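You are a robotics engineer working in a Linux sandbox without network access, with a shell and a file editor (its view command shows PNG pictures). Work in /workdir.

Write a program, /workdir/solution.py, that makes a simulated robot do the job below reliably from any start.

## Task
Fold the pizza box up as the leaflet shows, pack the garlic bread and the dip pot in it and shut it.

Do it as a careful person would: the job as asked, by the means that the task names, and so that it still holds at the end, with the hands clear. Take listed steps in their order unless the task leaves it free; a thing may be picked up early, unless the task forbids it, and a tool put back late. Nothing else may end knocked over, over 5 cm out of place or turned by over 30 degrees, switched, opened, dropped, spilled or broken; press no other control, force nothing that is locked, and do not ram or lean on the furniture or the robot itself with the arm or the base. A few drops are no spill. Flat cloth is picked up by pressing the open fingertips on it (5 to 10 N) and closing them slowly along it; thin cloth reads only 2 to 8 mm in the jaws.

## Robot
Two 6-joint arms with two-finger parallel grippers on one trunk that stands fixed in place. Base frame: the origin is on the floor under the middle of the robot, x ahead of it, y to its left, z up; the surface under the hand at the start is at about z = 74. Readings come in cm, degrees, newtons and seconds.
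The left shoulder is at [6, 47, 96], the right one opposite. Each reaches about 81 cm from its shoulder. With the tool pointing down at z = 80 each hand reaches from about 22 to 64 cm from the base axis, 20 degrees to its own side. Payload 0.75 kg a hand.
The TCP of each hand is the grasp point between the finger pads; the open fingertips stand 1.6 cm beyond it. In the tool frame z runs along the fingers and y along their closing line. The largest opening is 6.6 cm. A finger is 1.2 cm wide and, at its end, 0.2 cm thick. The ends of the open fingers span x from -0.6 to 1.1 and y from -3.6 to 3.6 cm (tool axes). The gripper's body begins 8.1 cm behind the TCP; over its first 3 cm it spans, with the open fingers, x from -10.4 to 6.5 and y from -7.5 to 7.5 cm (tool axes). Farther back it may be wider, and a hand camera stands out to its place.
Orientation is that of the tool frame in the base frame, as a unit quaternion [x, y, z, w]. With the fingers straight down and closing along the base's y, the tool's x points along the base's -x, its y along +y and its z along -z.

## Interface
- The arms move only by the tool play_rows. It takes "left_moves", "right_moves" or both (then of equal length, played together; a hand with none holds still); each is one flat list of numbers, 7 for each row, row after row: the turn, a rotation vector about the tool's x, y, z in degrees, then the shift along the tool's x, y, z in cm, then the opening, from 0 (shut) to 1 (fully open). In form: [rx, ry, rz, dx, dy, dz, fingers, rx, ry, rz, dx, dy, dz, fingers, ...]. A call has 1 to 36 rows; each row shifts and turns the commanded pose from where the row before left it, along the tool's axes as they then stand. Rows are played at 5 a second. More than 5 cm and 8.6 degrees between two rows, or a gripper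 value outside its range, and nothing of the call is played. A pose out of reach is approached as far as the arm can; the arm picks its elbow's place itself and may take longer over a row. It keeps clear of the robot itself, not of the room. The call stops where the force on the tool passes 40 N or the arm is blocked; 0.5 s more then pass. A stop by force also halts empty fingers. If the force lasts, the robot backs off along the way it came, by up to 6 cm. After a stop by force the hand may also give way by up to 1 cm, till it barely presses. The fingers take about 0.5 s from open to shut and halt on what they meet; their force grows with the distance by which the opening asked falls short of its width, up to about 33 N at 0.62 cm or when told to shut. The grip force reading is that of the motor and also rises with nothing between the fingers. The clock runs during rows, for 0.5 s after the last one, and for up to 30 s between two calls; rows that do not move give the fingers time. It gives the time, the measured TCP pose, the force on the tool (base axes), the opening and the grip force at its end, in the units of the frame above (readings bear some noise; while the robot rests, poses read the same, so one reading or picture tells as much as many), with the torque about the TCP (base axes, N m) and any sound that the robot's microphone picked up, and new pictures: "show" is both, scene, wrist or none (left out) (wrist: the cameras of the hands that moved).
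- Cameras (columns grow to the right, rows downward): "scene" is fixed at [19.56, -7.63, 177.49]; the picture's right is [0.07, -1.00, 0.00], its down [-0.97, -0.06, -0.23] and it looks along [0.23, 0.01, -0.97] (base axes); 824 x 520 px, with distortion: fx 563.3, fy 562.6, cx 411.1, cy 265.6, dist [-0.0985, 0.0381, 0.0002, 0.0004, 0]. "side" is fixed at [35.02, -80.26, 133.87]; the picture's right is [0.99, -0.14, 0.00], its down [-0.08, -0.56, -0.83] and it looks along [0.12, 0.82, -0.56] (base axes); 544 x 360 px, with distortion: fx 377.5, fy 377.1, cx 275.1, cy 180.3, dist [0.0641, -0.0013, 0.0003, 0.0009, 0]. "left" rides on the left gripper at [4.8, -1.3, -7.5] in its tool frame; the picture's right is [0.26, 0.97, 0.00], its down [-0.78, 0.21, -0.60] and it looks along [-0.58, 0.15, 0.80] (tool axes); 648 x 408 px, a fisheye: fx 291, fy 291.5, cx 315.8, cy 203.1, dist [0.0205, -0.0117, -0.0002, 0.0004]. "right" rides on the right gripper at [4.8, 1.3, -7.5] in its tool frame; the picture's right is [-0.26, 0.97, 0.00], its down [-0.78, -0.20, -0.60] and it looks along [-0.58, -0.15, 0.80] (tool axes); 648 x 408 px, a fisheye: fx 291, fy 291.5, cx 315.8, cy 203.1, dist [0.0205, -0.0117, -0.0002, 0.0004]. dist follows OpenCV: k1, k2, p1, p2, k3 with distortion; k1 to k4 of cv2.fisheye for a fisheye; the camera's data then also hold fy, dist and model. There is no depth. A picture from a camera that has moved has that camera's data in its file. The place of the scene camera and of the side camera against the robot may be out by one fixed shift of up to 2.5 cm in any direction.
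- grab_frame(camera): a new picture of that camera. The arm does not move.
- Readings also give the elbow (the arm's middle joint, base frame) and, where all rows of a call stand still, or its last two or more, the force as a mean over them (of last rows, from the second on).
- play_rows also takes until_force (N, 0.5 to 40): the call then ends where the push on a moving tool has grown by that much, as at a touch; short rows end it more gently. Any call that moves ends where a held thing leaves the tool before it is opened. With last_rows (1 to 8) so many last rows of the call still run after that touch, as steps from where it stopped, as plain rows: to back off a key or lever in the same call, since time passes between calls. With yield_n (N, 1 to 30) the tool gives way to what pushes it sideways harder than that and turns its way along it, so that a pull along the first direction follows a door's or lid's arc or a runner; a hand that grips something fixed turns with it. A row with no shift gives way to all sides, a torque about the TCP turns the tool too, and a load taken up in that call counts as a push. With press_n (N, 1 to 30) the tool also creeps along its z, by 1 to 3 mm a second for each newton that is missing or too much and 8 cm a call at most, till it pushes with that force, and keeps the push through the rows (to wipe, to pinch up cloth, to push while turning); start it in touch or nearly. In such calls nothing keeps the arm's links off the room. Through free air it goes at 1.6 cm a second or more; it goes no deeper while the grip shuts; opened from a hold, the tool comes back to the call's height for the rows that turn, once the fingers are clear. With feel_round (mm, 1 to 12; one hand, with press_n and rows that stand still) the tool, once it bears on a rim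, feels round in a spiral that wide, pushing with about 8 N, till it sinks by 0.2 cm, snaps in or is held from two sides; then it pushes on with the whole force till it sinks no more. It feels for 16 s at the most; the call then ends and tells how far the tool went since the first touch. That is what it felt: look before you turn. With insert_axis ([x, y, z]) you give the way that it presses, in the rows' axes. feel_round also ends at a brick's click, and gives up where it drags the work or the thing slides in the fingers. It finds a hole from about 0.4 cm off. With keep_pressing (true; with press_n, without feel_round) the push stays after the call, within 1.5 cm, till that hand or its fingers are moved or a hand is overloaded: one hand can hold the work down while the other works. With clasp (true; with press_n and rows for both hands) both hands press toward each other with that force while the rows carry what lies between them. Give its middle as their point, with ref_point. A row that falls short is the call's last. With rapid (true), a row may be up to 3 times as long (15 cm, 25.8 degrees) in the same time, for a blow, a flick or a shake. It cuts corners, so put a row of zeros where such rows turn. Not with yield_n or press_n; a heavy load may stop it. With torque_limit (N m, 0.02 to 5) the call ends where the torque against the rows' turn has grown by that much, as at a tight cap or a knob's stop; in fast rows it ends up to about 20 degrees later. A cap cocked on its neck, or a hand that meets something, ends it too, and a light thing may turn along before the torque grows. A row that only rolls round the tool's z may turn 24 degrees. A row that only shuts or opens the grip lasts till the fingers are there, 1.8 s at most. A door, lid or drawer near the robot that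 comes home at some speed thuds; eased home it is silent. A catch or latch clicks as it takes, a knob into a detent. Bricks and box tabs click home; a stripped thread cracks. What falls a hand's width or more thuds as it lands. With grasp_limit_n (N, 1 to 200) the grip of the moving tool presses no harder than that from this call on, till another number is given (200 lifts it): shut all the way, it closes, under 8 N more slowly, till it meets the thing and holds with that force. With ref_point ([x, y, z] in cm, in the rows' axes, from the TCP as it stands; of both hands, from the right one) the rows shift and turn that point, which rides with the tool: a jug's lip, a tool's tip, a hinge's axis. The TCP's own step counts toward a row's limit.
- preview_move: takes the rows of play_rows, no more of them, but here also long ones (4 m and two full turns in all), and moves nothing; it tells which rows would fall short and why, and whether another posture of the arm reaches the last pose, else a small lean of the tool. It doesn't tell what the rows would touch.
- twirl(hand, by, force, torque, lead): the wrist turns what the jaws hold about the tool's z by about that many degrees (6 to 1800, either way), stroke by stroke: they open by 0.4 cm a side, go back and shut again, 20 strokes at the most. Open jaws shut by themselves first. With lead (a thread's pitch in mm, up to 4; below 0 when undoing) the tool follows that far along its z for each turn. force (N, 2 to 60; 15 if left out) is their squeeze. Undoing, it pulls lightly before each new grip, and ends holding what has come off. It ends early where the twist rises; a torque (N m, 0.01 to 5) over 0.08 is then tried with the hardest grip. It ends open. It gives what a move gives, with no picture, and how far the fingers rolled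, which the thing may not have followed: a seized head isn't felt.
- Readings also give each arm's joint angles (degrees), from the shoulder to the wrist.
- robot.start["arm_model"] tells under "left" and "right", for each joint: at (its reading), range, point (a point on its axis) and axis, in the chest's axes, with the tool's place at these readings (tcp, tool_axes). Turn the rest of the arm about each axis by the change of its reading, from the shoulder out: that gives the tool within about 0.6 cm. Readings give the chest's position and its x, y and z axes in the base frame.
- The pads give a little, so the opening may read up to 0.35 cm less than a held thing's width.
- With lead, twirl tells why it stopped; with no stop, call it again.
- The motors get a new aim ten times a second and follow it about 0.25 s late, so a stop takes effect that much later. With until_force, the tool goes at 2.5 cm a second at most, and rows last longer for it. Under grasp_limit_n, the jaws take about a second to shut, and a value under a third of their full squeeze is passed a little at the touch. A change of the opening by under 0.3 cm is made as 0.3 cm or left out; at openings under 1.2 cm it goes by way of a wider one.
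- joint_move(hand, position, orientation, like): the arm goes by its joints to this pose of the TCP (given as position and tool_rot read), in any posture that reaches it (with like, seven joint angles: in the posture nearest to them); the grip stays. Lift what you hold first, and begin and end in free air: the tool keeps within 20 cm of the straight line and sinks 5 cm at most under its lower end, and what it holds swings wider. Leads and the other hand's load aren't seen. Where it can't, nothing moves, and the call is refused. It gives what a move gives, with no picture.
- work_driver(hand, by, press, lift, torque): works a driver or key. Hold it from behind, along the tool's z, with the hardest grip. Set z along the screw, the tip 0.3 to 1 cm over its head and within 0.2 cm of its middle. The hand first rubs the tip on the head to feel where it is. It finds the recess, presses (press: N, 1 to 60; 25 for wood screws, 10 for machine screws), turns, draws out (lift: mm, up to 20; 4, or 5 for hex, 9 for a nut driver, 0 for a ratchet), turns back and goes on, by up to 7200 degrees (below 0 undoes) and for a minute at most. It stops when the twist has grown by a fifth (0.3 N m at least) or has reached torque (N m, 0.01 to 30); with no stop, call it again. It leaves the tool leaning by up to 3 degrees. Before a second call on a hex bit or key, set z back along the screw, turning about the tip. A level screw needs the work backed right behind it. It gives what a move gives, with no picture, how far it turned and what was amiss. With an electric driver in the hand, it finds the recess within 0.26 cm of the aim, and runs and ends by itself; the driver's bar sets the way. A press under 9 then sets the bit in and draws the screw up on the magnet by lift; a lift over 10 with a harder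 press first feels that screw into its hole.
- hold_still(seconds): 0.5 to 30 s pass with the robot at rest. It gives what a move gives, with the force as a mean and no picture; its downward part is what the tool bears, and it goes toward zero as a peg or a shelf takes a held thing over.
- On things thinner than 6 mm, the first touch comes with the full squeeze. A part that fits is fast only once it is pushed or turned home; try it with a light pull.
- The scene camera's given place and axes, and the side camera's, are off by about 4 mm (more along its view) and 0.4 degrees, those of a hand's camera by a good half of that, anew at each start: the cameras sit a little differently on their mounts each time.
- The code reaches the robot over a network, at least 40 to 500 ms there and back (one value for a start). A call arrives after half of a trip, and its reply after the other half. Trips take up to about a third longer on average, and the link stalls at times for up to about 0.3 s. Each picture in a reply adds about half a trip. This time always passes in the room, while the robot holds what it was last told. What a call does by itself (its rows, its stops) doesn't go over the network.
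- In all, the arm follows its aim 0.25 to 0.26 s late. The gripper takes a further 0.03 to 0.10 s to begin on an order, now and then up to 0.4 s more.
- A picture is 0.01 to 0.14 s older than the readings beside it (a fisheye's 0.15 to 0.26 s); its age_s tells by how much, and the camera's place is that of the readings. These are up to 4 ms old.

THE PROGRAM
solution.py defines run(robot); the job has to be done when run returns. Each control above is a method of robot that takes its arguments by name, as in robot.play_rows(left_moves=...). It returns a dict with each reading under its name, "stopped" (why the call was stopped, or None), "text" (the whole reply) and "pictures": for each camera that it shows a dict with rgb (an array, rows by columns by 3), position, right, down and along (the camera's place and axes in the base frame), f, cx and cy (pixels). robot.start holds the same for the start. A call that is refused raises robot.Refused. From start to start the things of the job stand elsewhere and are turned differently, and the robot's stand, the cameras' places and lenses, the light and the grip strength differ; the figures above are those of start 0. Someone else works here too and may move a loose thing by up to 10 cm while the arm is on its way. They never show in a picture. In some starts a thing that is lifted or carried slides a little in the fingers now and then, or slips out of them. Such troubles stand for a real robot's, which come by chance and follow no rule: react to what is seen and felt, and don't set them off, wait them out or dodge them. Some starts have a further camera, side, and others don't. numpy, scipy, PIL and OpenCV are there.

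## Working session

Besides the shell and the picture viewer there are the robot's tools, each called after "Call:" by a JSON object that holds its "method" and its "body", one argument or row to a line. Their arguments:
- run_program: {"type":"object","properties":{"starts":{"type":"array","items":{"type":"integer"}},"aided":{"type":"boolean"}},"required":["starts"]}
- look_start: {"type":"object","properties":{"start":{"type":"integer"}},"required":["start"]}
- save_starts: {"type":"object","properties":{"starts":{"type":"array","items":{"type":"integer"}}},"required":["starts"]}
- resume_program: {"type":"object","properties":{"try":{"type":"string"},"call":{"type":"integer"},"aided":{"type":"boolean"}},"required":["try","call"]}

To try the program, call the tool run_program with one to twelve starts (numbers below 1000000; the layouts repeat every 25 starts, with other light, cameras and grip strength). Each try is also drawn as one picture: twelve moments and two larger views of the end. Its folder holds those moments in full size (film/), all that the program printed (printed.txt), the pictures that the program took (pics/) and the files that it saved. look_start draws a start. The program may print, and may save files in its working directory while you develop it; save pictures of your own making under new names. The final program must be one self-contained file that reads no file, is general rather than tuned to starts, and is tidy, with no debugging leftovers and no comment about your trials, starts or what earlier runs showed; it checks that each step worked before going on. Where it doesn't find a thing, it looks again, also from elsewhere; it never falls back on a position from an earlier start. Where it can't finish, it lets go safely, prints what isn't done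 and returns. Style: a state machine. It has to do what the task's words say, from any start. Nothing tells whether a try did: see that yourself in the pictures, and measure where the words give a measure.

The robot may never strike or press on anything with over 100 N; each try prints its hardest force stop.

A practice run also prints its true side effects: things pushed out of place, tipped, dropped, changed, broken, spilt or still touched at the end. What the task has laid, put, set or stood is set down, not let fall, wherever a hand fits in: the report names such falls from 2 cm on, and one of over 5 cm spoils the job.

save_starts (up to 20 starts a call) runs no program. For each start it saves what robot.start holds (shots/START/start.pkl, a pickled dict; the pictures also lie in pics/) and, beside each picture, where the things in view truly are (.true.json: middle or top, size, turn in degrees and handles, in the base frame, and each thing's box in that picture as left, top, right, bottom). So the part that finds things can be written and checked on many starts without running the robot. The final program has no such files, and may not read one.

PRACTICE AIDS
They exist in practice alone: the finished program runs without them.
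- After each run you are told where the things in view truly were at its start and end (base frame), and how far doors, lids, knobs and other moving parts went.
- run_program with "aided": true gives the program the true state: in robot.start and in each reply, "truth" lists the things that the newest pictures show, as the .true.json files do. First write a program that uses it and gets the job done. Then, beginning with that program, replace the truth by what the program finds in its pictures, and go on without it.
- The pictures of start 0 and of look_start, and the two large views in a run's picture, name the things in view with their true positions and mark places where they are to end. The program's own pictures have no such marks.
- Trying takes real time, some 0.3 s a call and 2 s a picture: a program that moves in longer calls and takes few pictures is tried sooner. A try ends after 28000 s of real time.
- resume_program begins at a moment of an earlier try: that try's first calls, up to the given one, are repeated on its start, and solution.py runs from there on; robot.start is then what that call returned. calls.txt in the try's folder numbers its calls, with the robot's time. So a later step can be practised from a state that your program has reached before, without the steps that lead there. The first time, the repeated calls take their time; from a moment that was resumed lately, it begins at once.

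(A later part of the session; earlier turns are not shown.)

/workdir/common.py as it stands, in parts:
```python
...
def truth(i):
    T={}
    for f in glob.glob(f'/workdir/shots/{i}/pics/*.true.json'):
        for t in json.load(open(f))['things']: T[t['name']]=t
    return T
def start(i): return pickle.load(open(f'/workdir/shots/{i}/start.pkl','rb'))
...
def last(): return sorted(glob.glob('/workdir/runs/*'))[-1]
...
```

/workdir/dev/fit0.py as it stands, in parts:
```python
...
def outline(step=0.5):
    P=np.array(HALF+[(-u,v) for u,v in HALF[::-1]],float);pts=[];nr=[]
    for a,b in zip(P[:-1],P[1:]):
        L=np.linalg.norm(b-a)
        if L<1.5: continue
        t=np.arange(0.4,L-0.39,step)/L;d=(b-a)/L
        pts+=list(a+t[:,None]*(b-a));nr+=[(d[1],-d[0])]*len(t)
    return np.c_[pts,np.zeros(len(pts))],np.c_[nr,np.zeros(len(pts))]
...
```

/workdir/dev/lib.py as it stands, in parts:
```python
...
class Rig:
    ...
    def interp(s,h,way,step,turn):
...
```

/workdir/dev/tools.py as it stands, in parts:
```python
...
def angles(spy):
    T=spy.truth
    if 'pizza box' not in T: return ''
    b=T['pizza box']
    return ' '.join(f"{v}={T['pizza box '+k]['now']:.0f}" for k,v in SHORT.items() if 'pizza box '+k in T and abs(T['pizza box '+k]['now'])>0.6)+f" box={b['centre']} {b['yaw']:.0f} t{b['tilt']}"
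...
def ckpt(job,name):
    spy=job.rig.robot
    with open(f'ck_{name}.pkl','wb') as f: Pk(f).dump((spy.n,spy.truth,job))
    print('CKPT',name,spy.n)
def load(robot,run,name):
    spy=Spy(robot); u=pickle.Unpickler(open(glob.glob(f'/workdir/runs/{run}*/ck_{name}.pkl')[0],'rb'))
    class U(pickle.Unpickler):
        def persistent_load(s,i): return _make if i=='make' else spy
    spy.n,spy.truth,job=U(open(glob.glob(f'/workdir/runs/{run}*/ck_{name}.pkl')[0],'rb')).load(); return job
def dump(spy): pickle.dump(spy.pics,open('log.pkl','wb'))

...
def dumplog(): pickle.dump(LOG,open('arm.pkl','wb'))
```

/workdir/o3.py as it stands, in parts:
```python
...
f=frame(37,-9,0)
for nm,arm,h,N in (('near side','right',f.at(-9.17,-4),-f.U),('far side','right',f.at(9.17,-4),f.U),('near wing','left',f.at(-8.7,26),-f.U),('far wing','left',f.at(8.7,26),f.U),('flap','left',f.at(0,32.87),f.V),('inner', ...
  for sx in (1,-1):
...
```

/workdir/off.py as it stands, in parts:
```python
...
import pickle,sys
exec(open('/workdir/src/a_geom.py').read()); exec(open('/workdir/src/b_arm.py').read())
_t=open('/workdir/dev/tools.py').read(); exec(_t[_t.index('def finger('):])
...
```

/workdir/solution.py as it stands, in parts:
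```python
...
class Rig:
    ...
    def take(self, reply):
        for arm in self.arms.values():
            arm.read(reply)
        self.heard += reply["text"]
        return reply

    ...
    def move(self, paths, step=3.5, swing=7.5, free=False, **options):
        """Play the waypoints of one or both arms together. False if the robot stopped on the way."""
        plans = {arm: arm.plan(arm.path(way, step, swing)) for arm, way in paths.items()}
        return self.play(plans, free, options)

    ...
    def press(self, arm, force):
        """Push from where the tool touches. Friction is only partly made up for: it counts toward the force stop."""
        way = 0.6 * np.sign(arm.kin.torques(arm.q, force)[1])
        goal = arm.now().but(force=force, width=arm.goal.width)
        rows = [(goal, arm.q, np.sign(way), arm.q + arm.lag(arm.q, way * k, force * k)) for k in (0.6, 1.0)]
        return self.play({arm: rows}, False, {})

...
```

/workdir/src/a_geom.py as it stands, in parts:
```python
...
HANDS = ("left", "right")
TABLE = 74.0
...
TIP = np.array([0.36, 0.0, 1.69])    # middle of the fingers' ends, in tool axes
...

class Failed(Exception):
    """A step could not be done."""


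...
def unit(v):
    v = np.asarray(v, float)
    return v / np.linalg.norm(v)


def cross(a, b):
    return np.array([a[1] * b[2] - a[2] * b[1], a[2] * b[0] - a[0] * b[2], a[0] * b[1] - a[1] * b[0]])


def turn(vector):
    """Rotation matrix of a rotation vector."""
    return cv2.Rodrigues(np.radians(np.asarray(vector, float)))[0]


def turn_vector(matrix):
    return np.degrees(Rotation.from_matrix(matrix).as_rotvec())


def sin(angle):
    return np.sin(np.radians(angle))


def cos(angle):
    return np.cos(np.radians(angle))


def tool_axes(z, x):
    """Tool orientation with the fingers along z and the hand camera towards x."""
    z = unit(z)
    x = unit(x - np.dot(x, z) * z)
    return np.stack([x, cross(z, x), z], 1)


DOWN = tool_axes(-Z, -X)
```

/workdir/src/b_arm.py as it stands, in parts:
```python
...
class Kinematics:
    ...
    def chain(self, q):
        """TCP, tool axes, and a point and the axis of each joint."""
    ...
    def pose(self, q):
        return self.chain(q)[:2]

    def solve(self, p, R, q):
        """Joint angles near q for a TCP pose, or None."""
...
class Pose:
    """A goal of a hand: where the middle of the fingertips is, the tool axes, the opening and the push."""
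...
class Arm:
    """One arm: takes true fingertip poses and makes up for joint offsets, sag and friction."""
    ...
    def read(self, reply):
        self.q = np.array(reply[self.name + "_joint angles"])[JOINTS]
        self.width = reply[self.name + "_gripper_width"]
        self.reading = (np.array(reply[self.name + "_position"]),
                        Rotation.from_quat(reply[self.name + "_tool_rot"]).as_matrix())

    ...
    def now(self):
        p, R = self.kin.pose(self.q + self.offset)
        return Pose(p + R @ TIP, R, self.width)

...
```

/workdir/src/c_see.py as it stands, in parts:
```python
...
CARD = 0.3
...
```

```bash
cd /workdir
python3 -c "
from common import *
T=truth(1)
for k,t in T.items(): print({a:b for a,b in t.items() if a not in ('box','name')},k)
" | cut -c1-260
```

```text
{'centre': [38.6, -1.4, 74.1], 'size': [18.3, 19.3, 0.3], 'yaw': 7.0, 'tilt': 0, 'foot_top_z': [74.0, 74.3]} pizza box
{'centre': [56.6, 39.3, 75.2], 'size': [14.0, 5.4, 2.4], 'yaw': 115.0, 'tilt': 0, 'foot_top_z': [74.0, 76.4]} garlic bread
{'top': [38.5, -1.2, 74.3], 'size': [15.6, 15.6], 'yaw': 7.0} pizza box inside
{'centre': [41.4, -38.5, 75.1], 'size': [5.2, 5.2, 2.2], 'yaw': 73.0, 'tilt': 0, 'foot_top_z': [74.0, 76.2]} dip pot
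{'centre': [37.0, 10.6, 74.1], 'moves': 'turns', 'axis': [0.99, 0.13, 0.0], 'pivot': [37.3, 8.2, 74.1], 'now': -0.0, 'shut_open': [90.0, 0.0]} pizza box back wall
{'centre': [25.5, 9.0, 74.1], 'handles': [[26.2, 11.3, 74.1]], 'moves': 'turns', 'axis': [0.99, 0.13, 0.0], 'pivot': [25.8, 6.3, 74.1], 'now': 0.0, 'shut_open': [90.0, 0.0]} pizza box left back ear
{'centre': [35.5, 22.1, 74.1], 'moves': 'turns', 'axis': [0.99, 0.13, 0.0], 'pivot': [36.7, 13.0, 74.1], 'now': 0.0, 'shut_open': [90.0, 0.0]} pizza box lid
{'centre': [24.9, 21.1, 74.1], 'handles': [[23.4, 22.0, 74.1]], 'moves': 'turns', 'axis': [-0.13, 0.99, 0.0], 'pivot': [26.9, 21.0, 74.1], 'now': 0.0, 'shut_open': [90.0, 0.0]} pizza box left lid wing
{'centre': [48.5, 12.1, 74.1], 'handles': [[47.8, 14.1, 74.1]], 'moves': 'turns', 'axis': [0.99, 0.13, 0.0], 'pivot': [48.9, 9.3, 74.1], 'now': 0.0, 'shut_open': [90.0, 0.0]} pizza box right back ear
{'centre': [27.0, -2.9, 74.1], 'moves': 'turns', 'axis': [-0.13, 0.99, 0.0], 'pivot': [29.5, -2.6, 74.1], 'now': 0.0, 'shut_open': [90.0, 0.0]} pizza box left side
{'centre': [28.7, -15.1, 74.1], 'handles': [[29.9, -17.2, 74.1]], 'moves': 'turns', 'axis': [-0.99, -0.13, 0.0], 'pivot': [28.2, -12.2, 74.1], 'now': -0.0, 'shut_open': [90.0, 0.0]} pizza box left front ear
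{'centre': [46.0, 23.8, 74.1], 'handles': [[47.2, 25.1, 74.1]], 'moves': 'turns', 'axis': [0.13, -0.99, 0.0], 'pivot': [44.1, 23.2, 74.1], 'now': 0.0, 'shut_open': [90.0, 0.0]} pizza box right lid wing
{'centre': [40.1, -13.4, 74.1], 'moves': 'turns', 'axis': [-0.99, -0.13, 0.0], 'pivot': [39.8, -11.0, 74.1], 'now': -0.0, 'shut_open': [90.0, 0.0]} pizza box front wall
{'centre': [40.5, -16.2, 74.1], 'moves': 'turns', 'axis': [-0.99, -0.13, 0.0], 'pivot': [40.5, -15.9, 74.1], 'now': -0.0, 'shut_open': [90.0, 0.0]} pizza box wall top
{'centre': [40.9, -18.9, 74.1], 'handles': [[41.1, -20.5, 74.1]], 'moves': 'turns', 'axis': [-0.99, -0.13, 0.0], 'pivot': [40.5, -16.5, 74.1], 'now': 0.0, 'shut_open': [90.0, 0.0]} pizza box inner wall
{'centre': [50.1, 0.1, 74.1], 'moves': 'turns', 'axis': [0.13, -0.99, 0.0], 'pivot': [47.6, -0.2, 74.1], 'now': 0.0, 'shut_open': [90.0, 0.0]} pizza box right side
```

```bash
cd /workdir; cat > src/d_box.py <<'EOF'
# ---------------------------------------------------------------- the box

def both(half):
    return half + [(-u, v) for u, v in half[::-1]]


# Panel: its parent, a point of its crease, the way from the crease to its free edge, and its outline.
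# All lie in the flat blank: u runs across it, away from the robot, and v from the base towards the lid.
PANELS = {
    "base": (None, None, None, both([(9.17, -9.65), (9.17, 9.65)])),
    "front": ("base", (0, -9.65), (0, -1), both([(9.17, -14.55), (9.17, -9.65)])),
    "top": ("front", (0, -14.55), (0, -1), both([(8.8, -15.24), (8.8, -14.55)])),
    "inner": ("top", (0, -15.24), (0, -1), both([(8.65, -19.97), (8.8, -15.24)])),
    "back": ("base", (0, 9.65), (0, 1), both([(9.17, 9.65), (9.17, 14.55)])),
    "lid": ("back", (0, 14.55), (0, 1), both([(8.75, 14.55), (8.75, 32.87)])),
    "flap": ("lid", (0, 32.87), (0, 1), both([(8.14, 32.87), (7.24, 37.02)])),
}
SIDES = {"near": -1, "far": 1}
for _name, _s in SIDES.items():
    for _part, _parent, _crease, _way, _outline in (
            ("side", "base", (9.17, 0), (1, 0), [(9.17, -9.32), (14.04, -9.32), (14.04, 9.32), (9.17, 9.32)]),
            ("front ear", _name + " side", (11.7, -9.32), (0, -1),
             [(9.4, -15.35), (13.0, -15.35), (13.85, -13.5), (14.04, -9.32), (9.4, -9.32)]),
            ("back ear", _name + " side", (11.7, 9.32), (0, 1),
             [(9.4, 9.32), (14.04, 9.32), (13.85, 13.1), (13.0, 14.95), (9.4, 14.95)]),
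            ("wing", "lid", (8.7, 24), (1, 0), [(8.7, 15.1), (10.9, 16.3), (12.84, 19.7), (12.84, 30.65), (8.7, 32.25)])):
        PANELS[f"{_name} {_part}"] = (_parent, (_s * _crease[0], _crease[1]), (_s * _way[0], _way[1]),
                                      [(_s * u, v) for u, v in _outline[::_s]])
CREASES = [name for name in PANELS if name != "base"]


class Box:
    """Where the box lies and how far each crease is folded."""

    def __init__(self, place, angles=None):
        self.place = np.array(place, float)
        self.angles = {name: 0.0 for name in CREASES} | (angles or {})
        self.origin = np.array([place[0], place[1], TABLE])
        self.V = turn(Z * place[2]) @ Y
        self.U = cross(self.V, Z) * np.sign(self.V[1])
        self.axes = np.stack([self.U, self.V, Z], 1)
        self.frames = {"base": (self.axes, self.origin + CARD / 2 * Z)}

    def but(self, **angles):
        return Box(self.place, self.angles | {name.replace("_", " "): a for name, a in angles.items()})

    def at(self, u, v, height=0.0):
        return self.origin + self.axes @ [u, v, height]

    def local(self, points):
        return (points - self.origin) @ self.axes

    def frame(self, panel):
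        """Axes and origin that carry a panel's flat coordinates to where it is now."""
        if panel not in self.frames:
            parent, crease, way, _ = PANELS[panel]
            R, t = self.frame(parent)
            S, p = turn(cross([*way, 0], Z) * self.angles[panel]), np.array([*crease, 0])
            self.frames[panel] = (R @ S, t + R @ (p - S @ p))
        return self.frames[panel]

    def on(self, panel, points):
        R, t = self.frame(panel)
        return np.asarray(points, float) @ R.T + t
EOF
cat > dev/clear.py <<'EOF'
# offline clearance helpers (exec after solution namespace)
def gboxes(w):
    b=[(-2,2,-7.7,7.7,-10,-7.3),(-3,3,-3.5,3.5,-19,-10),(2,6.5,-3,3,-10,-6.8),(-12,-2,-2.5,2.5,-14.5,-8.7)]
    for s in(1,-1):
        for z0,z1,x0,x1,t in((-3,-1,-1.7,1.9,2.1),(-7.3,-3,-3.3,2.6,3.1)):
            y=sorted([s*w/2,s*(w/2+t)]); b.append((x0,x1,*y,z0,z1))
    return np.array(b,float).reshape(-1,3,2)
def cloud(pose):
    P=[np.stack(np.meshgrid(*[np.linspace(a,c,max(2,int((c-a)/1.2)+2)) for a,c in b]),-1).reshape(-1,3) for b in gboxes(pose.width)]
    return (np.concatenate(P)-TIP)@pose.R.T+pose.tip
def dist(P,pose):
    l=(P-pose.tip)@pose.R+TIP; b=gboxes(pose.width)
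    return np.linalg.norm(np.maximum(np.maximum(b[None,:,:,0]-l[:,None],l[:,None]-b[None,:,:,1]),0),axis=2).min()
def ikq(a,pose):
    k=a.kin; lim=k.limits; k.limits=np.array([[-999,999]]*6); q=k.zero.copy(); p=pose.tip-pose.R@TIP
    R0=tool_axes(pose.R[:,2],-X); p0,S=k.pose(q)
    for t in (.25,.5,.75,1):
        if q is not None: q=k.solve(p0+t*(p+(pose.R-R0)@TIP-p0),S@turn(t*turn_vector(S.T@R0)),q)
    if q is not None:
        t=turn_vector(R0.T@pose.R)[2]; s=np.sign(k.chain(q)[3][5]@R0[:,2]); q=q.copy(); q[5]=(q[5]+s*t+180)%360-180; q=k.solve(p,pose.R,q)
    k.limits=lim
    return q if q is not None and np.all((q>lim[:,0]+3)&(q<lim[:,1]-3)) else None
def panel_points(box,name):
    o=np.array(PANELS[name][3]); g=np.stack(np.meshgrid(np.linspace(o[:,0].min(),o[:,0].max(),14),np.linspace(o[:,1].min(),o[:,1].max(),14)),-1).reshape(-1,2)
    g=np.array([p for p in g if cv2.pointPolygonTest(o.astype(np.float32),(float(p[0]),float(p[1])),True)>-.05])
    return box.on(name,np.c_[g,0*g[:,0]])
def rep(a,pose,other=None,box=None):
    q=ikq(a,pose)
    if q is None: return 'NO IK'
    p,R,pts,ax=a.kin.chain(q); c=cloud(pose); low=c[c[:,2]<84.5]
    s=f"d{np.linalg.norm(p-20*R[:,2]-pts[1]):.0f} fr{q[3]:.0f} p{q[4]:.0f} r{q[5]:.0f} xmin{low[:,0].min() if len(low) else 99:.0f}"
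    if other is not None: s+=f" gap{dist(c,other):.1f}"
    if box is not None: d,n=min((dist(panel_points(box,n),pose),n) for n in PANELS); s+=f" {n}:{d:.1f}"
    return s
EOF
cat > offl.py <<'EOF'
import pickle,glob
for f in sorted(glob.glob('/workdir/src/[a-y]_*.py'))+['/workdir/dev/clear.py']: exec(open(f).read())
np.set_printoptions(precision=1,suppress=True,linewidth=200)
S0=pickle.load(open('/workdir/shots/0/start.pkl','rb')); ARMS={n:Arm(n,S0) for n in HANDS}; A,B=ARMS['right'],ARMS['left']
def tan(a): return np.tan(np.radians(a))
EOF
cat > o4.py <<'EOF'
exec(open('offl.py').read())
def pad(at,R,w,toward): return Pose(at-toward*w/2+.3*Z,R,w)
for name,bx,sd,P_,H_,ang in (('near',44,-1,B,A,{}),('near',44,-1,A,B,{}),('far',37,1,A,B,{'near side':90}),('far',37,1,B,A,{'near side':90})):
  b=Box([bx,-1,0],ang); N=sd*b.U; sv=P_.side; own=b.V*sv
  for hd,hl,uh in ((0,30,1),(30,27,1),(58,27,1),(-20,30,1)):
    vh=1
    H=Pose(b.at(sd*uh,vh,.4),tool_axes(-Z-tan(hl)*(-own*cos(hd)-N*sin(hd)),-b.U),.3)
    print(name,P_.name,'hd',hd,'H',rep(H_,H,box=b))
    for lean,sx in ((20,1),(20,-1),(28,1)):
        R=tool_axes(-Z-tan(lean)*own-tan(6)*N,own*sx)
        print('     pry',lean,sx,rep(P_,pad(b.at(sd*14.8,vh+sv),R,4,N),H),'|',rep(P_,pad(b.at(sd*13,vh+sv,3),R,4,N),H))
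    R=turn(cross(Z,N)*(0 if sd<0 else 8))@tool_axes(-Z-tan(27)*own,-b.U)
    print('     sweep',rep(P_,Pose(b.at(sd*15,7*sv,.3),R,.3),H),'|',rep(P_,Pose(b.at(sd*6,7*sv,2.3),R,.3),H))
EOF
python3 o4.py
```

```text
near left hd 0 H d52 fr35 p39 r20 xmin37 base:1.5
     pry 20 1 d45 fr11 p27 r-41 xmin22 gap2.2 | d46 fr11 p32 r-42 xmin25 gap0.8
     pry 20 -1 d45 fr12 p25 r138 xmin22 gap3.4 | d46 fr12 p31 r137 xmin25 gap1.8
     pry 28 1 d43 fr35 p18 r-65 xmin22 gap3.0 | d44 fr29 p23 r-61 xmin25 gap1.7
     sweep d39 fr50 p21 r8 xmin23 gap6.5 | d45 fr37 p33 r15 xmin32 gap2.1
near left hd 30 H d57 fr29 p65 r28 xmin39 base:1.4
     pry 20 1 d45 fr11 p27 r-41 xmin22 gap3.2 | d46 fr11 p32 r-42 xmin25 gap1.7
     pry 20 -1 d45 fr12 p25 r138 xmin22 gap3.8 | d46 fr12 p31 r137 xmin25 gap2.6
     pry 28 1 d43 fr35 p18 r-65 xmin22 gap4.4 | d44 fr29 p23 r-61 xmin25 gap2.0
     sweep d39 fr50 p21 r8 xmin23 gap5.7 | d45 fr37 p33 r15 xmin32 gap3.5
near left hd 58 H NO IK
     pry 20 1 d45 fr11 p27 r-41 xmin22 gap3.2 | d46 fr11 p32 r-42 xmin25 gap2.6
     pry 20 -1 d45 fr12 p25 r138 xmin22 gap3.7 | d46 fr12 p31 r137 xmin25 gap3.0
     pry 28 1 d43 fr35 p18 r-65 xmin22 gap4.0 | d44 fr29 p23 r-61 xmin25 gap3.3
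     sweep d39 fr50 p21 r8 xmin23 gap4.9 | d45 fr37 p33 r15 xmin32 gap3.7
near left hd -20 H d50 fr26 p26 r29 xmin35 base:1.4
     pry 20 1 d45 fr11 p27 r-41 xmin22 gap0.8 | d46 fr11 p32 r-42 xmin25 gap0.1
     pry 20 -1 d45 fr12 p25 r138 xmin22 gap1.9 | d46 fr12 p31 r137 xmin25 gap0.6
     pry 28 1 d43 fr35 p18 r-65 xmin22 gap1.5 | d44 fr29 p23 r-61 xmin25 gap1.1
     sweep d39 fr50 p21 r8 xmin23 gap5.9 | d45 fr37 p33 r15 xmin32 gap1.5
near right hd 0 H d52 fr35 p39 r20 xmin37 base:1.6
     pry 20 1 d45 fr11 p27 r-41 xmin22 gap2.2 | d46 fr11 p32 r-42 xmin25 gap0.8
     pry 20 -1 d45 fr12 p25 r138 xmin22 gap3.4 | d46 fr12 p31 r137 xmin25 gap1.8
     pry 28 1 d43 fr35 p18 r-65 xmin22 gap3.0 | d44 fr29 p23 r-61 xmin25 gap1.7
     sweep d37 fr55 p20 r2 xmin23 gap8.4 | d44 fr39 p32 r11 xmin32 gap3.7
near right hd 30 H d57 fr29 p65 r28 xmin39 base:1.4
     pry 20 1 d45 fr11 p27 r-41 xmin22 gap3.2 | d46 fr11 p32 r-42 xmin25 gap1.7
     pry 20 -1 d45 fr12 p25 r138 xmin22 gap3.8 | d46 fr12 p31 r137 xmin25 gap2.6
     pry 28 1 d43 fr35 p18 r-65 xmin22 gap4.4 | d44 fr29 p23 r-61 xmin25 gap2.0
     sweep d37 fr55 p20 r2 xmin23 gap7.5 | d44 fr39 p32 r11 xmin32 gap4.1
near right hd 58 H NO IK
     pry 20 1 d45 fr11 p27 r-41 xmin22 gap3.2 | d46 fr11 p32 r-42 xmin25 gap2.6
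     pry 20 -1 d45 fr12 p25 r138 xmin22 gap3.7 | d46 fr12 p31 r137 xmin25 gap3.0
     pry 28 1 d43 fr35 p18 r-65 xmin22 gap4.0 | d44 fr29 p23 r-61 xmin25 gap3.3
     sweep d37 fr55 p20 r2 xmin23 gap6.5 | d44 fr39 p32 r11 xmin32 gap4.7
near right hd -20 H d50 fr26 p26 r29 xmin35 base:1.4
     pry 20 1 d45 fr11 p27 r-41 xmin22 gap0.8 | d46 fr11 p32 r-42 xmin25 gap0.1
     pry 20 -1 d45 fr12 p25 r138 xmin22 gap1.9 | d46 fr12 p31 r137 xmin25 gap0.6
     pry 28 1 d43 fr35 p18 r-65 xmin22 gap1.5 | d44 fr29 p23 r-61 xmin25 gap1.1
     sweep d37 fr55 p20 r2 xmin23 gap7.9 | d44 fr39 p32 r11 xmin32 gap3.3
far right hd 0 H d49 fr39 p32 r18 xmin32 base:1.6
     pry 20 1 NO IK | d59 fr20 p70 r-53 xmin43 gap1.0
     pry 20 -1 NO IK | d58 fr20 p68 r126 xmin43 gap1.2
     pry 28 1 d58 fr29 p62 r-62 xmin43 gap0.6 | d57 fr29 p60 r-62 xmin43 gap1.6
     sweep d57 fr31 p63 r20 xmin47 gap8.5 | d50 fr36 p49 r15 xmin38 gap4.4
far right hd 30 H d47 fr7 p21 r51 xmin29 base:1.5
     pry 20 1 NO IK | d59 fr20 p70 r-53 xmin43 gap0.1
     pry 20 -1 NO IK | d58 fr20 p68 r126 xmin43 gap1.1
     pry 28 1 d58 fr29 p62 r-62 xmin43 gap1.4 | d57 fr29 p60 r-62 xmin43 gap0.7
     sweep d57 fr31 p63 r20 xmin47 gap9.3 | d50 fr36 p49 r15 xmin38 gap5.4
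far right hd 58 H d48 fr-27 p28 r85 xmin28 near side:1.1
     pry 20 1 NO IK | d59 fr20 p70 r-53 xmin43 gap1.5
     pry 20 -1 NO IK | d58 fr20 p68 r126 xmin43 gap0.8
     pry 28 1 d58 fr29 p62 r-62 xmin43 gap3.4 | d57 fr29 p60 r-62 xmin43 gap2.0
     sweep d57 fr31 p63 r20 xmin47 gap9.7 | d50 fr36 p49 r15 xmin38 gap4.4
far right hd -20 H d52 fr38 p48 r19 xmin33 base:1.3
     pry 20 1 NO IK | d59 fr20 p70 r-53 xmin43 gap0.1
     pry 20 -1 NO IK | d58 fr20 p68 r126 xmin43 gap0.6
     pry 28 1 d58 fr29 p62 r-62 xmin43 gap0.8 | d57 fr29 p60 r-62 xmin43 gap1.1
     sweep d57 fr31 p63 r20 xmin47 gap7.6 | d50 fr36 p49 r15 xmin38 gap3.5
far left hd 0 H d49 fr39 p32 r18 xmin32 base:1.5
     pry 20 1 NO IK | d59 fr20 p70 r-53 xmin43 gap1.0
     pry 20 -1 NO IK | d58 fr20 p68 r126 xmin43 gap1.2
     pry 28 1 d58 fr29 p62 r-62 xmin43 gap0.6 | d57 fr29 p60 r-62 xmin43 gap1.6
     sweep d58 fr30 p65 r23 xmin47 gap6.6 | d51 fr35 p50 r18 xmin38 gap3.2
far left hd 30 H d47 fr7 p21 r51 xmin29 base:1.5
     pry 20 1 NO IK | d59 fr20 p70 r-53 xmin43 gap0.1
     pry 20 -1 NO IK | d58 fr20 p68 r126 xmin43 gap1.1
     pry 28 1 d58 fr29 p62 r-62 xmin43 gap1.4 | d57 fr29 p60 r-62 xmin43 gap0.7
     sweep d58 fr30 p65 r23 xmin47 gap7.6 | d51 fr35 p50 r18 xmin38 gap3.9
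far left hd 58 H d48 fr-27 p28 r84 xmin28 near side:1.1
     pry 20 1 NO IK | d59 fr20 p70 r-53 xmin43 gap1.5
     pry 20 -1 NO IK | d58 fr20 p68 r126 xmin43 gap0.8
     pry 28 1 d58 fr29 p62 r-62 xmin43 gap3.4 | d57 fr29 p60 r-62 xmin43 gap2.0
     sweep d58 fr30 p65 r23 xmin47 gap8.5 | d51 fr35 p50 r18 xmin38 gap2.7
far left hd -20 H d52 fr38 p48 r19 xmin33 base:1.2
     pry 20 1 NO IK | d59 fr20 p70 r-53 xmin43 gap0.1
     pry 20 -1 NO IK | d58 fr20 p68 r126 xmin43 gap0.6
     pry 28 1 d58 fr29 p62 r-62 xmin43 gap0.8 | d57 fr29 p60 r-62 xmin43 gap1.1
     sweep d58 fr30 p65 r23 xmin47 gap5.8 | d51 fr35 p50 r18 xmin38 gap1.8
```

```bash
cd /workdir; cat > o4.py <<'EOF'
exec(open('offl.py').read())
def pad(at,R,w,toward): return Pose(at-toward*w/2+.3*Z,R,w)
for place in ([39,-5,-20],):
 for name,sd,P_,H_,ang,opts in (('far',1,A,B,{},((40,27,1,0),(50,30,0,0))),('near',-1,B,A,{'far side':90},((58,27,1,0),(40,30,0,0),(40,30,0,3)))):
  b=Box(place,ang); N=sd*b.U; sv=P_.side; own=b.V*sv
  for hd,hl,uh,vh in opts:
    H=Pose(b.at(sd*uh,vh,.4),tool_axes(-Z-tan(hl)*(-own*cos(hd)-N*sin(hd)),-b.U),.3)
    print(name,P_.name,'hd',hd,vh,'H',rep(H_,H,box=b))
    for lean,sx,tilt in ((10,1,6),(10,-1,6),(20,1,6),(20,-1,6)):
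        R=tool_axes(-Z-tan(lean)*own-tan(tilt)*N,own*sx)
        print('     pry',lean,sx,rep(P_,pad(b.at(sd*14.8,vh+sv*1.5),R,4,N),H),'|',rep(P_,pad(b.at(sd*13,vh+sv*1.5,3),R,4,N),H))
    for lean in (18,27):
      R=turn(cross(Z,N)*(0 if sd<0 else 8))@tool_axes(-Z-tan(lean)*own,-b.U)
      print('     sweep',lean,rep(P_,Pose(b.at(sd*15,vh+7*sv,.3),R,.3),H),'|',rep(P_,Pose(b.at(sd*6,vh+7*sv,2.3),R,.3),H))
EOF
python3 o4.py
```

```text
far right hd 40 0 H d53 fr13 p33 r28 xmin31 base:1.6
     pry 10 1 d56 fr12 p62 r-39 xmin43 gap1.8 | d55 fr12 p63 r-38 xmin43 gap0.3
     pry 10 -1 d55 fr12 p60 r140 xmin43 gap1.5 | d54 fr12 p61 r142 xmin43 gap0.0
     pry 20 1 d53 fr22 p48 r-49 xmin42 gap1.9 | d52 fr21 p49 r-47 xmin43 gap0.8
     pry 20 -1 d52 fr23 p47 r130 xmin42 gap2.7 | d51 fr22 p48 r132 xmin42 gap1.1
     sweep 18 d51 fr24 p50 r33 xmin44 gap7.6 | d45 fr26 p41 r38 xmin36 gap3.0
     sweep 27 d49 fr38 p42 r19 xmin43 gap8.8 | d43 fr43 p33 r20 xmin35 gap4.4
far right hd 50 0 H d51 fr4 p24 r38 xmin30 base:1.4
     pry 10 1 d56 fr12 p62 r-39 xmin43 gap3.8 | d55 fr12 p63 r-38 xmin43 gap2.3
     pry 10 -1 d55 fr12 p60 r140 xmin43 gap4.0 | d54 fr12 p61 r142 xmin43 gap1.8
     pry 20 1 d53 fr22 p48 r-49 xmin42 gap4.3 | d52 fr21 p49 r-47 xmin43 gap2.7
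     pry 20 -1 d52 fr23 p47 r130 xmin42 gap4.6 | d51 fr22 p48 r132 xmin42 gap2.3
     sweep 18 d51 fr24 p50 r33 xmin44 gap9.6 | d45 fr26 p41 r38 xmin36 gap3.7
     sweep 27 d49 fr38 p42 r19 xmin43 gap10.6 | d43 fr43 p33 r20 xmin35 gap4.8
near left hd 58 0 H d52 fr32 p58 r41 xmin34 base:1.4
     pry 10 1 d47 fr5 p39 r-50 xmin19 gap2.8 | d48 fr5 p45 r-51 xmin23 gap2.0
     pry 10 -1 d47 fr5 p38 r129 xmin19 gap3.1 | d48 fr5 p44 r128 xmin23 gap2.3
     pry 20 1 d45 fr23 p30 r-69 xmin20 gap3.5 | d46 fr20 p35 r-67 xmin23 gap3.0
     pry 20 -1 d44 fr24 p29 r109 xmin20 gap4.0 | d46 fr21 p35 r112 xmin23 gap3.5
     sweep 18 d42 fr27 p34 r13 xmin21 gap4.5 | d49 fr21 p48 r16 xmin31 gap2.8
     sweep 27 d40 fr48 p32 r-9 xmin22 gap5.7 | d48 fr36 p45 r1 xmin31 gap4.1
near left hd 40 0 H d49 fr40 p46 r29 xmin34 base:1.4
     pry 10 1 d47 fr5 p39 r-50 xmin19 gap3.7 | d48 fr5 p45 r-51 xmin23 gap3.3
     pry 10 -1 d47 fr5 p38 r129 xmin19 gap4.1 | d48 fr5 p44 r128 xmin23 gap3.8
     pry 20 1 d45 fr23 p30 r-69 xmin20 gap4.8 | d46 fr20 p35 r-67 xmin23 gap3.8
     pry 20 -1 d44 fr24 p29 r109 xmin20 gap5.3 | d46 fr21 p35 r112 xmin23 gap4.5
     sweep 18 d42 fr27 p34 r13 xmin21 gap6.0 | d49 fr21 p48 r16 xmin31 gap4.5
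     sweep 27 d40 fr48 p32 r-9 xmin22 gap7.4 | d48 fr36 p45 r1 xmin31 gap5.4
near left hd 40 3 H d51 fr38 p49 r34 xmin35 base:1.4
     pry 10 1 d45 fr6 p36 r-54 xmin20 gap3.7 | d46 fr6 p42 r-55 xmin24 gap3.3
     pry 10 -1 d44 fr6 p35 r125 xmin20 gap4.1 | d46 fr6 p41 r124 xmin24 gap3.8
     pry 20 1 d43 fr26 p28 r-75 xmin21 gap4.8 | d44 fr23 p34 r-72 xmin24 gap3.8
     pry 20 -1 d42 fr28 p28 r103 xmin21 gap5.3 | d44 fr24 p33 r106 xmin24 gap4.5
     sweep 18 d40 fr29 p33 r8 xmin22 gap6.0 | d48 fr22 p47 r11 xmin32 gap4.5
     sweep 27 d39 fr49 p32 r-15 xmin23 gap7.4 | d47 fr37 p45 r-3 xmin32 gap5.4
```

```bash
cd /workdir; cat > o5.py <<'EOF'
exec(open('offl.py').read())
def away(arm,p,most=25):
    r=(p-[6,47*arm.side,0])*[1,1,0]; return unit(r)*tan(np.clip((np.linalg.norm(r)-47)*2.5,0,most))
def worst(arm,poses,H,b):
    out=[]
    for p in poses:
        q=ikq(arm,p)
        if q is None: return 'NO IK'
        P,R,pts,ax=arm.kin.chain(q); c=cloud(p); low=c[c[:,2]<84.5]
        out.append((np.linalg.norm(P-20*R[:,2]-pts[1]),q[4],q[5],low[:,0].min() if len(low) else 99,dist(c,H)))
    o=np.array(out); return f"d{o[:,0].max():.0f} p{o[:,1].min():.0f} r{o[0,2]:.0f}..{o[-1,2]:.0f} xmin{o[:,3].min():.0f} gap{o[:,4].min():.1f}"
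for place in ([39,-5,-20],[38,0,-20],[38,4,-20],[37,0,-10],[37,0,0],[36,4,0]):
  b=Box(place,{'near side':90,'far side':90}); print(place)
  for e,arm,H_ in ((-1,A,B),(1,B,A)):
    H=Pose(b.at(1,-e*4,.4),tool_axes(-Z-tan(27)*unit(-e*b.V+.2*b.U),-b.U),.3); s=' H '+rep(H_,H,box=b)
    for sd in (1,-1):
        ps=[]
        for a in (-25,0,45,90,120,150):
            d=cos(a)*e*b.V-sin(a)*sd*b.U; p=b.at(sd*9.17,e*9.32,2.7)+4.2*d
            ps.append(Pose(p,tool_axes(-Z+d*(d@away(arm,p)),sd*d),1))
        s+=f' | {sd} '+worst(arm,ps,H,b)
    print('  ',e,s)
EOF
python3 o5.py
```

```text
[39, -5, -20]
   -1  H d57 fr29 p65 r12 xmin37 base:1.6 | 1 d50 p51 r-61..117 xmin37 gap1.9 | -1 d46 p41 r-163..18 xmin19 gap0.0
   1  H d42 fr43 p25 r24 xmin31 base:1.6 | 1 NO IK | -1 d50 p39 r148..-30 xmin29 gap1.5
[38, 0, -20]
   -1  H d53 fr32 p58 r3 xmin36 base:1.6 | 1 d52 p53 r-58..117 xmin36 gap2.6 | -1 NO IK
   1  H d45 fr36 p26 r36 xmin30 base:1.6 | 1 NO IK | -1 d48 p44 r144..-26 xmin28 gap0.0
[38, 4, -20]
   -1  H d51 fr33 p55 r-3 xmin36 base:1.6 | 1 d55 p48 r-58..116 xmin32 gap2.7 | -1 NO IK
   1  H d48 fr29 p29 r46 xmin30 base:1.6 | 1 d58 p41 r-96..86 xmin37 gap0.8 | -1 d46 p41 r140..-28 xmin28 gap0.0
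[37, 0, -10]
   -1  H d50 fr35 p48 r9 xmin34 base:1.6 | 1 d53 p50 r-69..109 xmin37 gap2.6 | -1 d48 p44 r-171..12 xmin19 gap0.0
   1  H d46 fr38 p32 r25 xmin31 base:1.6 | 1 d58 p39 r-87..95 xmin35 gap1.7 | -1 d47 p43 r160..-12 xmin24 gap0.0
[37, 0, 0]
   -1  H d48 fr37 p40 r16 xmin33 base:1.6 | 1 d55 p44 r-79..101 xmin35 gap2.3 | -1 NO IK
   1  H d48 fr37 p40 r16 xmin33 base:1.6 | 1 d55 p44 r-79..101 xmin35 gap2.3 | -1 NO IK
[36, 4, 0]
   -1  H d44 fr41 p37 r8 xmin32 base:1.6 | 1 d57 p39 r-77..104 xmin33 gap2.4 | -1 NO IK
   1  H d50 fr34 p41 r23 xmin32 base:1.6 | 1 d52 p53 r-80..101 xmin38 gap1.7 | -1 NO IK
```

```bash
cd /workdir; python3 - <<'EOF'
s=open('src/a_geom.py').read()
s=s.replace('''class Failed(Exception):
    """A step could not be done."""
''','''class Failed(Exception):
    """A step could not be done."""
''').replace('''def tool_axes(z, x):''','''def tan(angle):
    return np.tan(np.radians(angle))


def tool_axes(z, x):''').replace('''DOWN = tool_axes(-Z, -X)
''','''def leaning(angle, way, x):
    """Fingers down, with the gripper's body leaning the given way."""
    return tool_axes(-Z - tan(angle) * unit(way), x)


DOWN = tool_axes(-Z, -X)
''')
open('src/a_geom.py','w').write(s)
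EOF
cat > src/f_act.py <<'EOF'
# ---------------------------------------------------------------- what the hands do to card

SHUT = 0.3                       # opening of the fingers when they serve as one peg
PEG_END = np.array([0.52, 0.37])  # half size of that peg's end along the tool's x and y
NO_PUSH = np.zeros(3)


def peg_at(point, R, towards, force=NO_PUSH):
    """Shut fingers whose lower corner on the side 'towards' is at the point."""
    return Pose(point - END_SHIFT(R, towards), R, SHUT, force)


def END_SHIFT(R, towards):
    return PEG_END @ np.abs(towards @ R[:, :2]) * towards - PEG_END @ np.abs(R[2, :2]) * Z


def pad_at(point, R, towards, force=NO_PUSH, width=4.0):
    """Open fingers; the lower corner of the pad that faces 'towards' is at the point."""
    across = R[:, 1] * np.sign(R[:, 1] @ towards)
    return Pose(point + across * width / 2 + (PEG_END[0] * abs(R[2, 0]) + 0.2 * max(0.0, across[2])) * Z, R, width, force)


class Hands:
    """The moves that the steps are made of."""

    def __init__(self, rig, box):
        self.rig, self.box = rig, box
        left, right = rig.arms["left"], rig.arms["right"]
        self.aft, self.fore = (left, right) if box.V[1] > 0 else (right, left)

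    def own(self, arm):
        """Along the box, towards the arm's own side."""
        return self.box.V if arm is self.aft else -self.box.V

    def other(self, arm):
        return self.fore if arm is self.aft else self.aft

    def go(self, arm, *poses, **options):
        self.together({arm: list(poses)}, **options)

    def together(self, paths, **options):
        if not self.rig.move(paths, **options):
            raise Failed("the robot stopped")

    def dwell(self, seconds):
        self.rig.take(self.rig.robot.hold_still(seconds=seconds))

    def over(self, arm, pose, height):
        """Waypoints to a pose: up, across and down."""
        start, top = arm.goal, TABLE + height
        return [start.but(Z * max(0.0, top - start.tip[2]), force=NO_PUSH), pose.but(Z * max(0.0, top - pose.tip[2])), pose]

    def travel(self, arm, pose, height=8):
        self.go(arm, *self.over(arm, pose, height), free=True)

    def park(self, *arms, height=10):
        self.together({arm: self.over(arm, Pose([32, arm.side * 32, TABLE + height + 6], DOWN, arm.goal.width), height)
                       for arm in arms}, free=True)

    def stand(self, arm, point, R, force=16):
        """Hold card down on the table with the shut fingers."""
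        pose = Pose(point + (CARD + 0.1) * Z, R, SHUT)
        self.travel(arm, pose.but(0.8 * Z))
        self.go(arm, pose, pose.but(force=-3 * Z), step=0.4)
        if not self.rig.press(arm, -force * Z):
            raise Failed("the robot stopped")

    def meet(self, arm, grip, R, hinge, out, length, push, height):
        """Run a fingertip along the table to a panel's edge. Returns the pose that pushes on it."""
        def at(reach, level, force=NO_PUSH):
            return grip(hinge + (length + reach) * out + level * Z, R, -out, force)

        self.travel(arm, at(0.8, 0.6), height)
        self.go(arm, at(0.8, 0), at(0.8, -0.1, -2 * Z), at(0.4, -0.1, -Z), at(0, -0.1, -Z), at(0, -0.1, -Z - 0.4 * push * out),
                at(0, -0.1, -3 * Z - 0.6 * push * out), step=0.4)
        return at(0, -0.1, -3 * Z - push * out)

    @staticmethod
    def rim(grip, R, hinge, out, length, angle, push, pull):
        """A fingertip at the rim of a panel that stands at the angle; it pushes towards the crease and pulls round it."""
        along, round_ = cos(angle) * out + sin(angle) * Z, cos(angle) * Z - sin(angle) * out
        point = (hinge + (length - np.interp(angle, [45, 90, 130], [0, 0.9, 0.7])) * along
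                 + np.interp(angle, [45, 100], [-0.1, 0.15]) * Z - np.interp(angle, [0, 90], [0, 0.15]) * round_
                 + np.interp(angle, [45, 75, 100], [0, 0.5, 0]) * out)
        return grip(point, R, -out, pull * min(1, angle / 10) * round_ - push * np.interp(angle, [15, 45, 90], [1, 0.6, 0]) * along)

    def pry(self, arm, grip, R, hinge, out, length, push=11, upto=38, height=8):
        """Lift a panel off the table by the friction of a fingertip on its edge, and let it spring back."""
        first = self.meet(arm, grip, R, hinge, out, length, push, height)
        self.go(arm, first, *[self.rim(grip, R, hinge, out, length, a, push, 7) for a in (0, 5, 10, 16, 22, 28, 34, upto, upto)])
        self.go(arm, grip(hinge + (length + 1.5) * out + (length * sin(upto) + 0.3) * Z, R, -out), step=1.5)

    def sweep(self, arm, R, hinge, out, length, upto, last=4.5, height=2, push=6):
        """Turn a panel that stands off the table up and over, and stay there till the crease has set."""
        def at(angle, push, pull):
            return self.rim(peg_at, R, hinge, out, length, angle, push, pull)

        first = self.meet(arm, peg_at, R, hinge, out, length, push, height)
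        self.go(arm, first, *[at(a, push, np.interp(a, [upto - 14, upto], [4.5, last])) for a in np.linspace(0, upto, int(upto / 8))])
        self.dwell(7)
        self.go(arm, *[at(a, 0, 0) for a in np.linspace(upto - 10, 0.55 * upto, 5)], at(0.55 * upto, 0, 0).but(2.5 * out + 0.5 * Z), step=1.2)

    def relief(self, arm, point, most=25):
        """Lean towards the shoulder that keeps the arm from stretching, as a slope."""
        reach = (point - [6, 47 * arm.side, 0]) * [1, 1, 0]
        return unit(reach) * tan(np.clip((np.linalg.norm(reach) - 47) * 2.5, 0, most))

    def pinch_pose(self, arm, box, sign, v, width, lean=22):
        own = box.V if arm is self.aft else -box.V
        return Pose(box.at(sign * 9.17, v, 2.4), leaning(lean, own, own), width)

    def pinch(self, arm, sign, v):
        """Take a standing side by its top."""
        pose = self.pinch_pose(arm, self.box, sign, v, 4.5)
        self.travel(arm, pose)
        self.go(arm, *[pose.but(width=w) for w in (3, 1.5, 0, 0)], grasp_limit_n=22)

    def carry(self, arm, sign, v, place):
        """Slide the box by the side that is held."""
        start, goal = self.box.place, np.asarray(place, float)
        boxes = [Box(start + t * (goal - start), self.box.angles) for t in np.linspace(0, 1, 5)]
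        self.go(arm, *[self.pinch_pose(arm, box, sign, v, 0) for box in boxes], step=2, swing=5, free=True)
        self.box = boxes[-1]

    def let_go(self, arm, width=3.0):
        pose = arm.goal.but(width=width, force=NO_PUSH)
        self.go(arm, pose, pose, pose.but(6 * Z), grasp_limit_n=200)

    def fork(self, arm, hinge, up, flat, inward, radius, start, upto, hand, lean, height, pull=1.5):
        """Take a panel between the fingers from its end, turn it about its crease, wait, and let it spring back."""
        def at(angle, width=0.9, pull=0.0):
            along, round_ = cos(angle) * flat + sin(angle) * inward, cos(angle) * inward - sin(angle) * flat
            point = hinge + radius * along
            return Pose(point + 0.3 * round_ * min(1.0, pull), tool_axes(-up + along * lean(along, point), hand * along), width, pull * round_)

        self.travel(arm, at(start, 5).but(5 * up), height)
        self.go(arm, at(start, 5), at(start, 2.5), at(start), at(start),
                *[at(a, pull=pull) for a in np.linspace(start + 5, upto, int((upto - start) / 11))], step=1.3)
        self.dwell(6)
        rest = 0.58 * upto
        self.go(arm, at(upto - 3, 1.3), *[at(a, w) for a, w in zip(np.linspace(upto - 15, rest, 5), (1.4, 1.6, 1.9, 2.2, 2.4))],
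                at(rest, 2.4).but(5 * up), step=2)
EOF
cat > dev/t0.py <<'EOF'
# ---- dev: truth-based look and logging
import sys
def true_box(job):
    T=job.rig.robot.truth; b=T['pizza box']; c=np.array(b['centre'][:2]); yaw=b['yaw']
    ax=[np.array(T['pizza box '+k]['axis'])*s for k,s in (('back wall',1),('front wall',-1)) if 'pizza box '+k in T]
    box=Box([*(c+job.place[:2]-job.t0[:2]),yaw]); m=box.V[1]>0; ang={}
    for k,n in {'front wall':'front','wall top':'top','inner wall':'inner','back wall':'back','lid':'lid','lid flap':'flap'}.items():
        if 'pizza box '+k in T: ang[n]=T['pizza box '+k]['now']
    for lr,nf in (('left','near' if m else 'far'),('right','far' if m else 'near')):
        for k,n in (('side','side'),('front ear','front ear'),('back ear','back ear'),('lid wing','wing')):
            if f'pizza box {lr} {k}' in T: ang[f'{nf} {n}']=T[f'pizza box {lr} {k}']['now']
    return Box(box.place,ang)
def brief(b,keys=None): return ' '.join(f"{''.join(w[0] for w in k.split()) if ' ' in k else k}={v:.0f}" for k,v in b.angles.items() if abs(v)>.9 and (keys is None or any(w in k for w in keys)))+' @%.1f,%.1f,%.0f'%tuple(b.place)
def info(arm):
    p,R,pts,ax=arm.kin.chain(arm.q); return f"d{np.linalg.norm(p-20*R[:,2]-pts[1]):.0f}p{arm.q[4]:.0f}"
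class DevHands(Hands):
    keys=None; quiet=False; shown={}
    def __init__(s,job): s.job=job; s.spy=job.rig.robot; Hands.__init__(s,job.rig,true_box(job))
    def look(s): s.box=true_box(s.job); return s.box
    def note(s,arms=(),tag=None):
        f=sys._getframe(2)
        while f.f_code.co_name in('go','together','dwell','<lambda>'): f=f.f_back
        b=true_box(s.job); ch={k:v for k,v in b.angles.items() if abs(v-s.shown.get(k,0))>1.5}; s.shown={**s.shown,**ch}
        print(s.spy.n,tag or f.f_code.co_name,*[f"{a.name[0]}{np.round((a.now().tip-a.goal.tip)@b.axes,1)} F{np.linalg.norm(s.spy.last[a.name+'_contact_force']):.0f} {info(a)}"+(f' w{a.width:.1f}' if a.goal.width!=SHUT else '') for a in arms],
              ' '.join(f"{''.join(w[0] for w in k.split()) if ' ' in k else k}={v:.0f}" for k,v in ch.items()),'@%.1f,%.1f,%.0f'%tuple(b.place))
    def together(s,paths,**k):
        try: Hands.together(s,paths,**k)
        finally:
            if not k.get('free') and not s.quiet and sys._getframe(2).f_code.co_name not in('meet','stand','let_go'): s.note(paths)
    def dwell(s,t): Hands.dwell(s,t); s.note((),'dwelt')
    def snap(s,*cams):
        for c in cams: s.spy.grab_frame(camera=c)
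EOF
cat > dev/y1.py <<'EOF'
class D(DevHands):
    def side(s,name,upto=152,last=12):
        sign=SIDES[name]; arm=s.fore if sign>0 else s.aft; H=s.other(arm); b=s.look(); out=sign*b.U; key=name+' side'
        v=np.clip((-5*s.aft.side-b.origin[1])/b.V[1],-3,3); hd=48 if sign>0 else 40; sv=-sign
        s.stand(H,b.at(0,v),leaning(30,s.own(H)*cos(hd)-out*sin(hd),-b.U),17)
        for it in range(4):
            b=s.look(); out=sign*b.U; own=s.own(arm)
            s.pry(arm,pad_at,tool_axes(-Z-tan(18 if sign>0 else 14)*own-tan(7)*out,own),b.at(sign*9.17,v+sv*.7),out,4.87,height=8 if it==0 else 2)
            if s.look().angles[key]>7: break
        else: raise Failed('no lift')
        for it in range(2):
            b=s.look(); out=sign*b.U
            s.sweep(arm,turn(cross(Z,out)*(0 if sign<0 else 8))@leaning(25,s.own(arm),-b.U),b.at(sign*9.17,v+6*sv),out,4.87,upto,last,height=6)
            if s.look().angles[key]>75: break
        s.park(arm,H)
    def ear(s,name,end,upto=150):
        sign=SIDES[name]; e=-1 if end=='front' else 1; arm=s.fore if e<0 else s.aft; H=s.other(arm); m=s.aft.side
        s.look(); s.pinch(H,sign,-e*3)
        s.carry(H,sign,-e*3,[35 if sign>0 else 42,m*(-e*3+(1 if sign>0 else -3)),90-m*100 if 0 else (-10 if m>0 else 190)]); b=s.look()
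        a0=max(-20,min(0,b.angles[f'{name} {end} ear']))
        s.fork(arm,b.at(sign*9.17,e*9.32,2.7),Z,e*b.V,-sign*b.U,4.2,a0,upto,sign,lambda d,p:d@s.relief(arm,p),8)
        s.let_go(H); s.park(arm,H)
def run(robot):
    job=load(robot,'039','station'); d=D(job); spy=d.spy
    try:
        d.side('far'); d.side('near'); ckpt(job,'sides')
        d.ear('near','back'); d.ear('near','front'); ckpt(job,'near'); d.ear('far','back'); d.ear('far','front'); ckpt(job,'ears')
    except Failed as e: print('FAILED',e)
    print(brief(d.look())); dumplog(); dump(spy)
EOF
cat > mk.sh <<'EOF'
#!/bin/bash
cd /workdir; cat src/[a-f]_*.py dev/tools.py dev/e4.py dev/t0.py "$@" > solution.py; python3 -m py_compile solution.py
EOF
./mk.sh dev/y1.py
```

```text
(no output)
```

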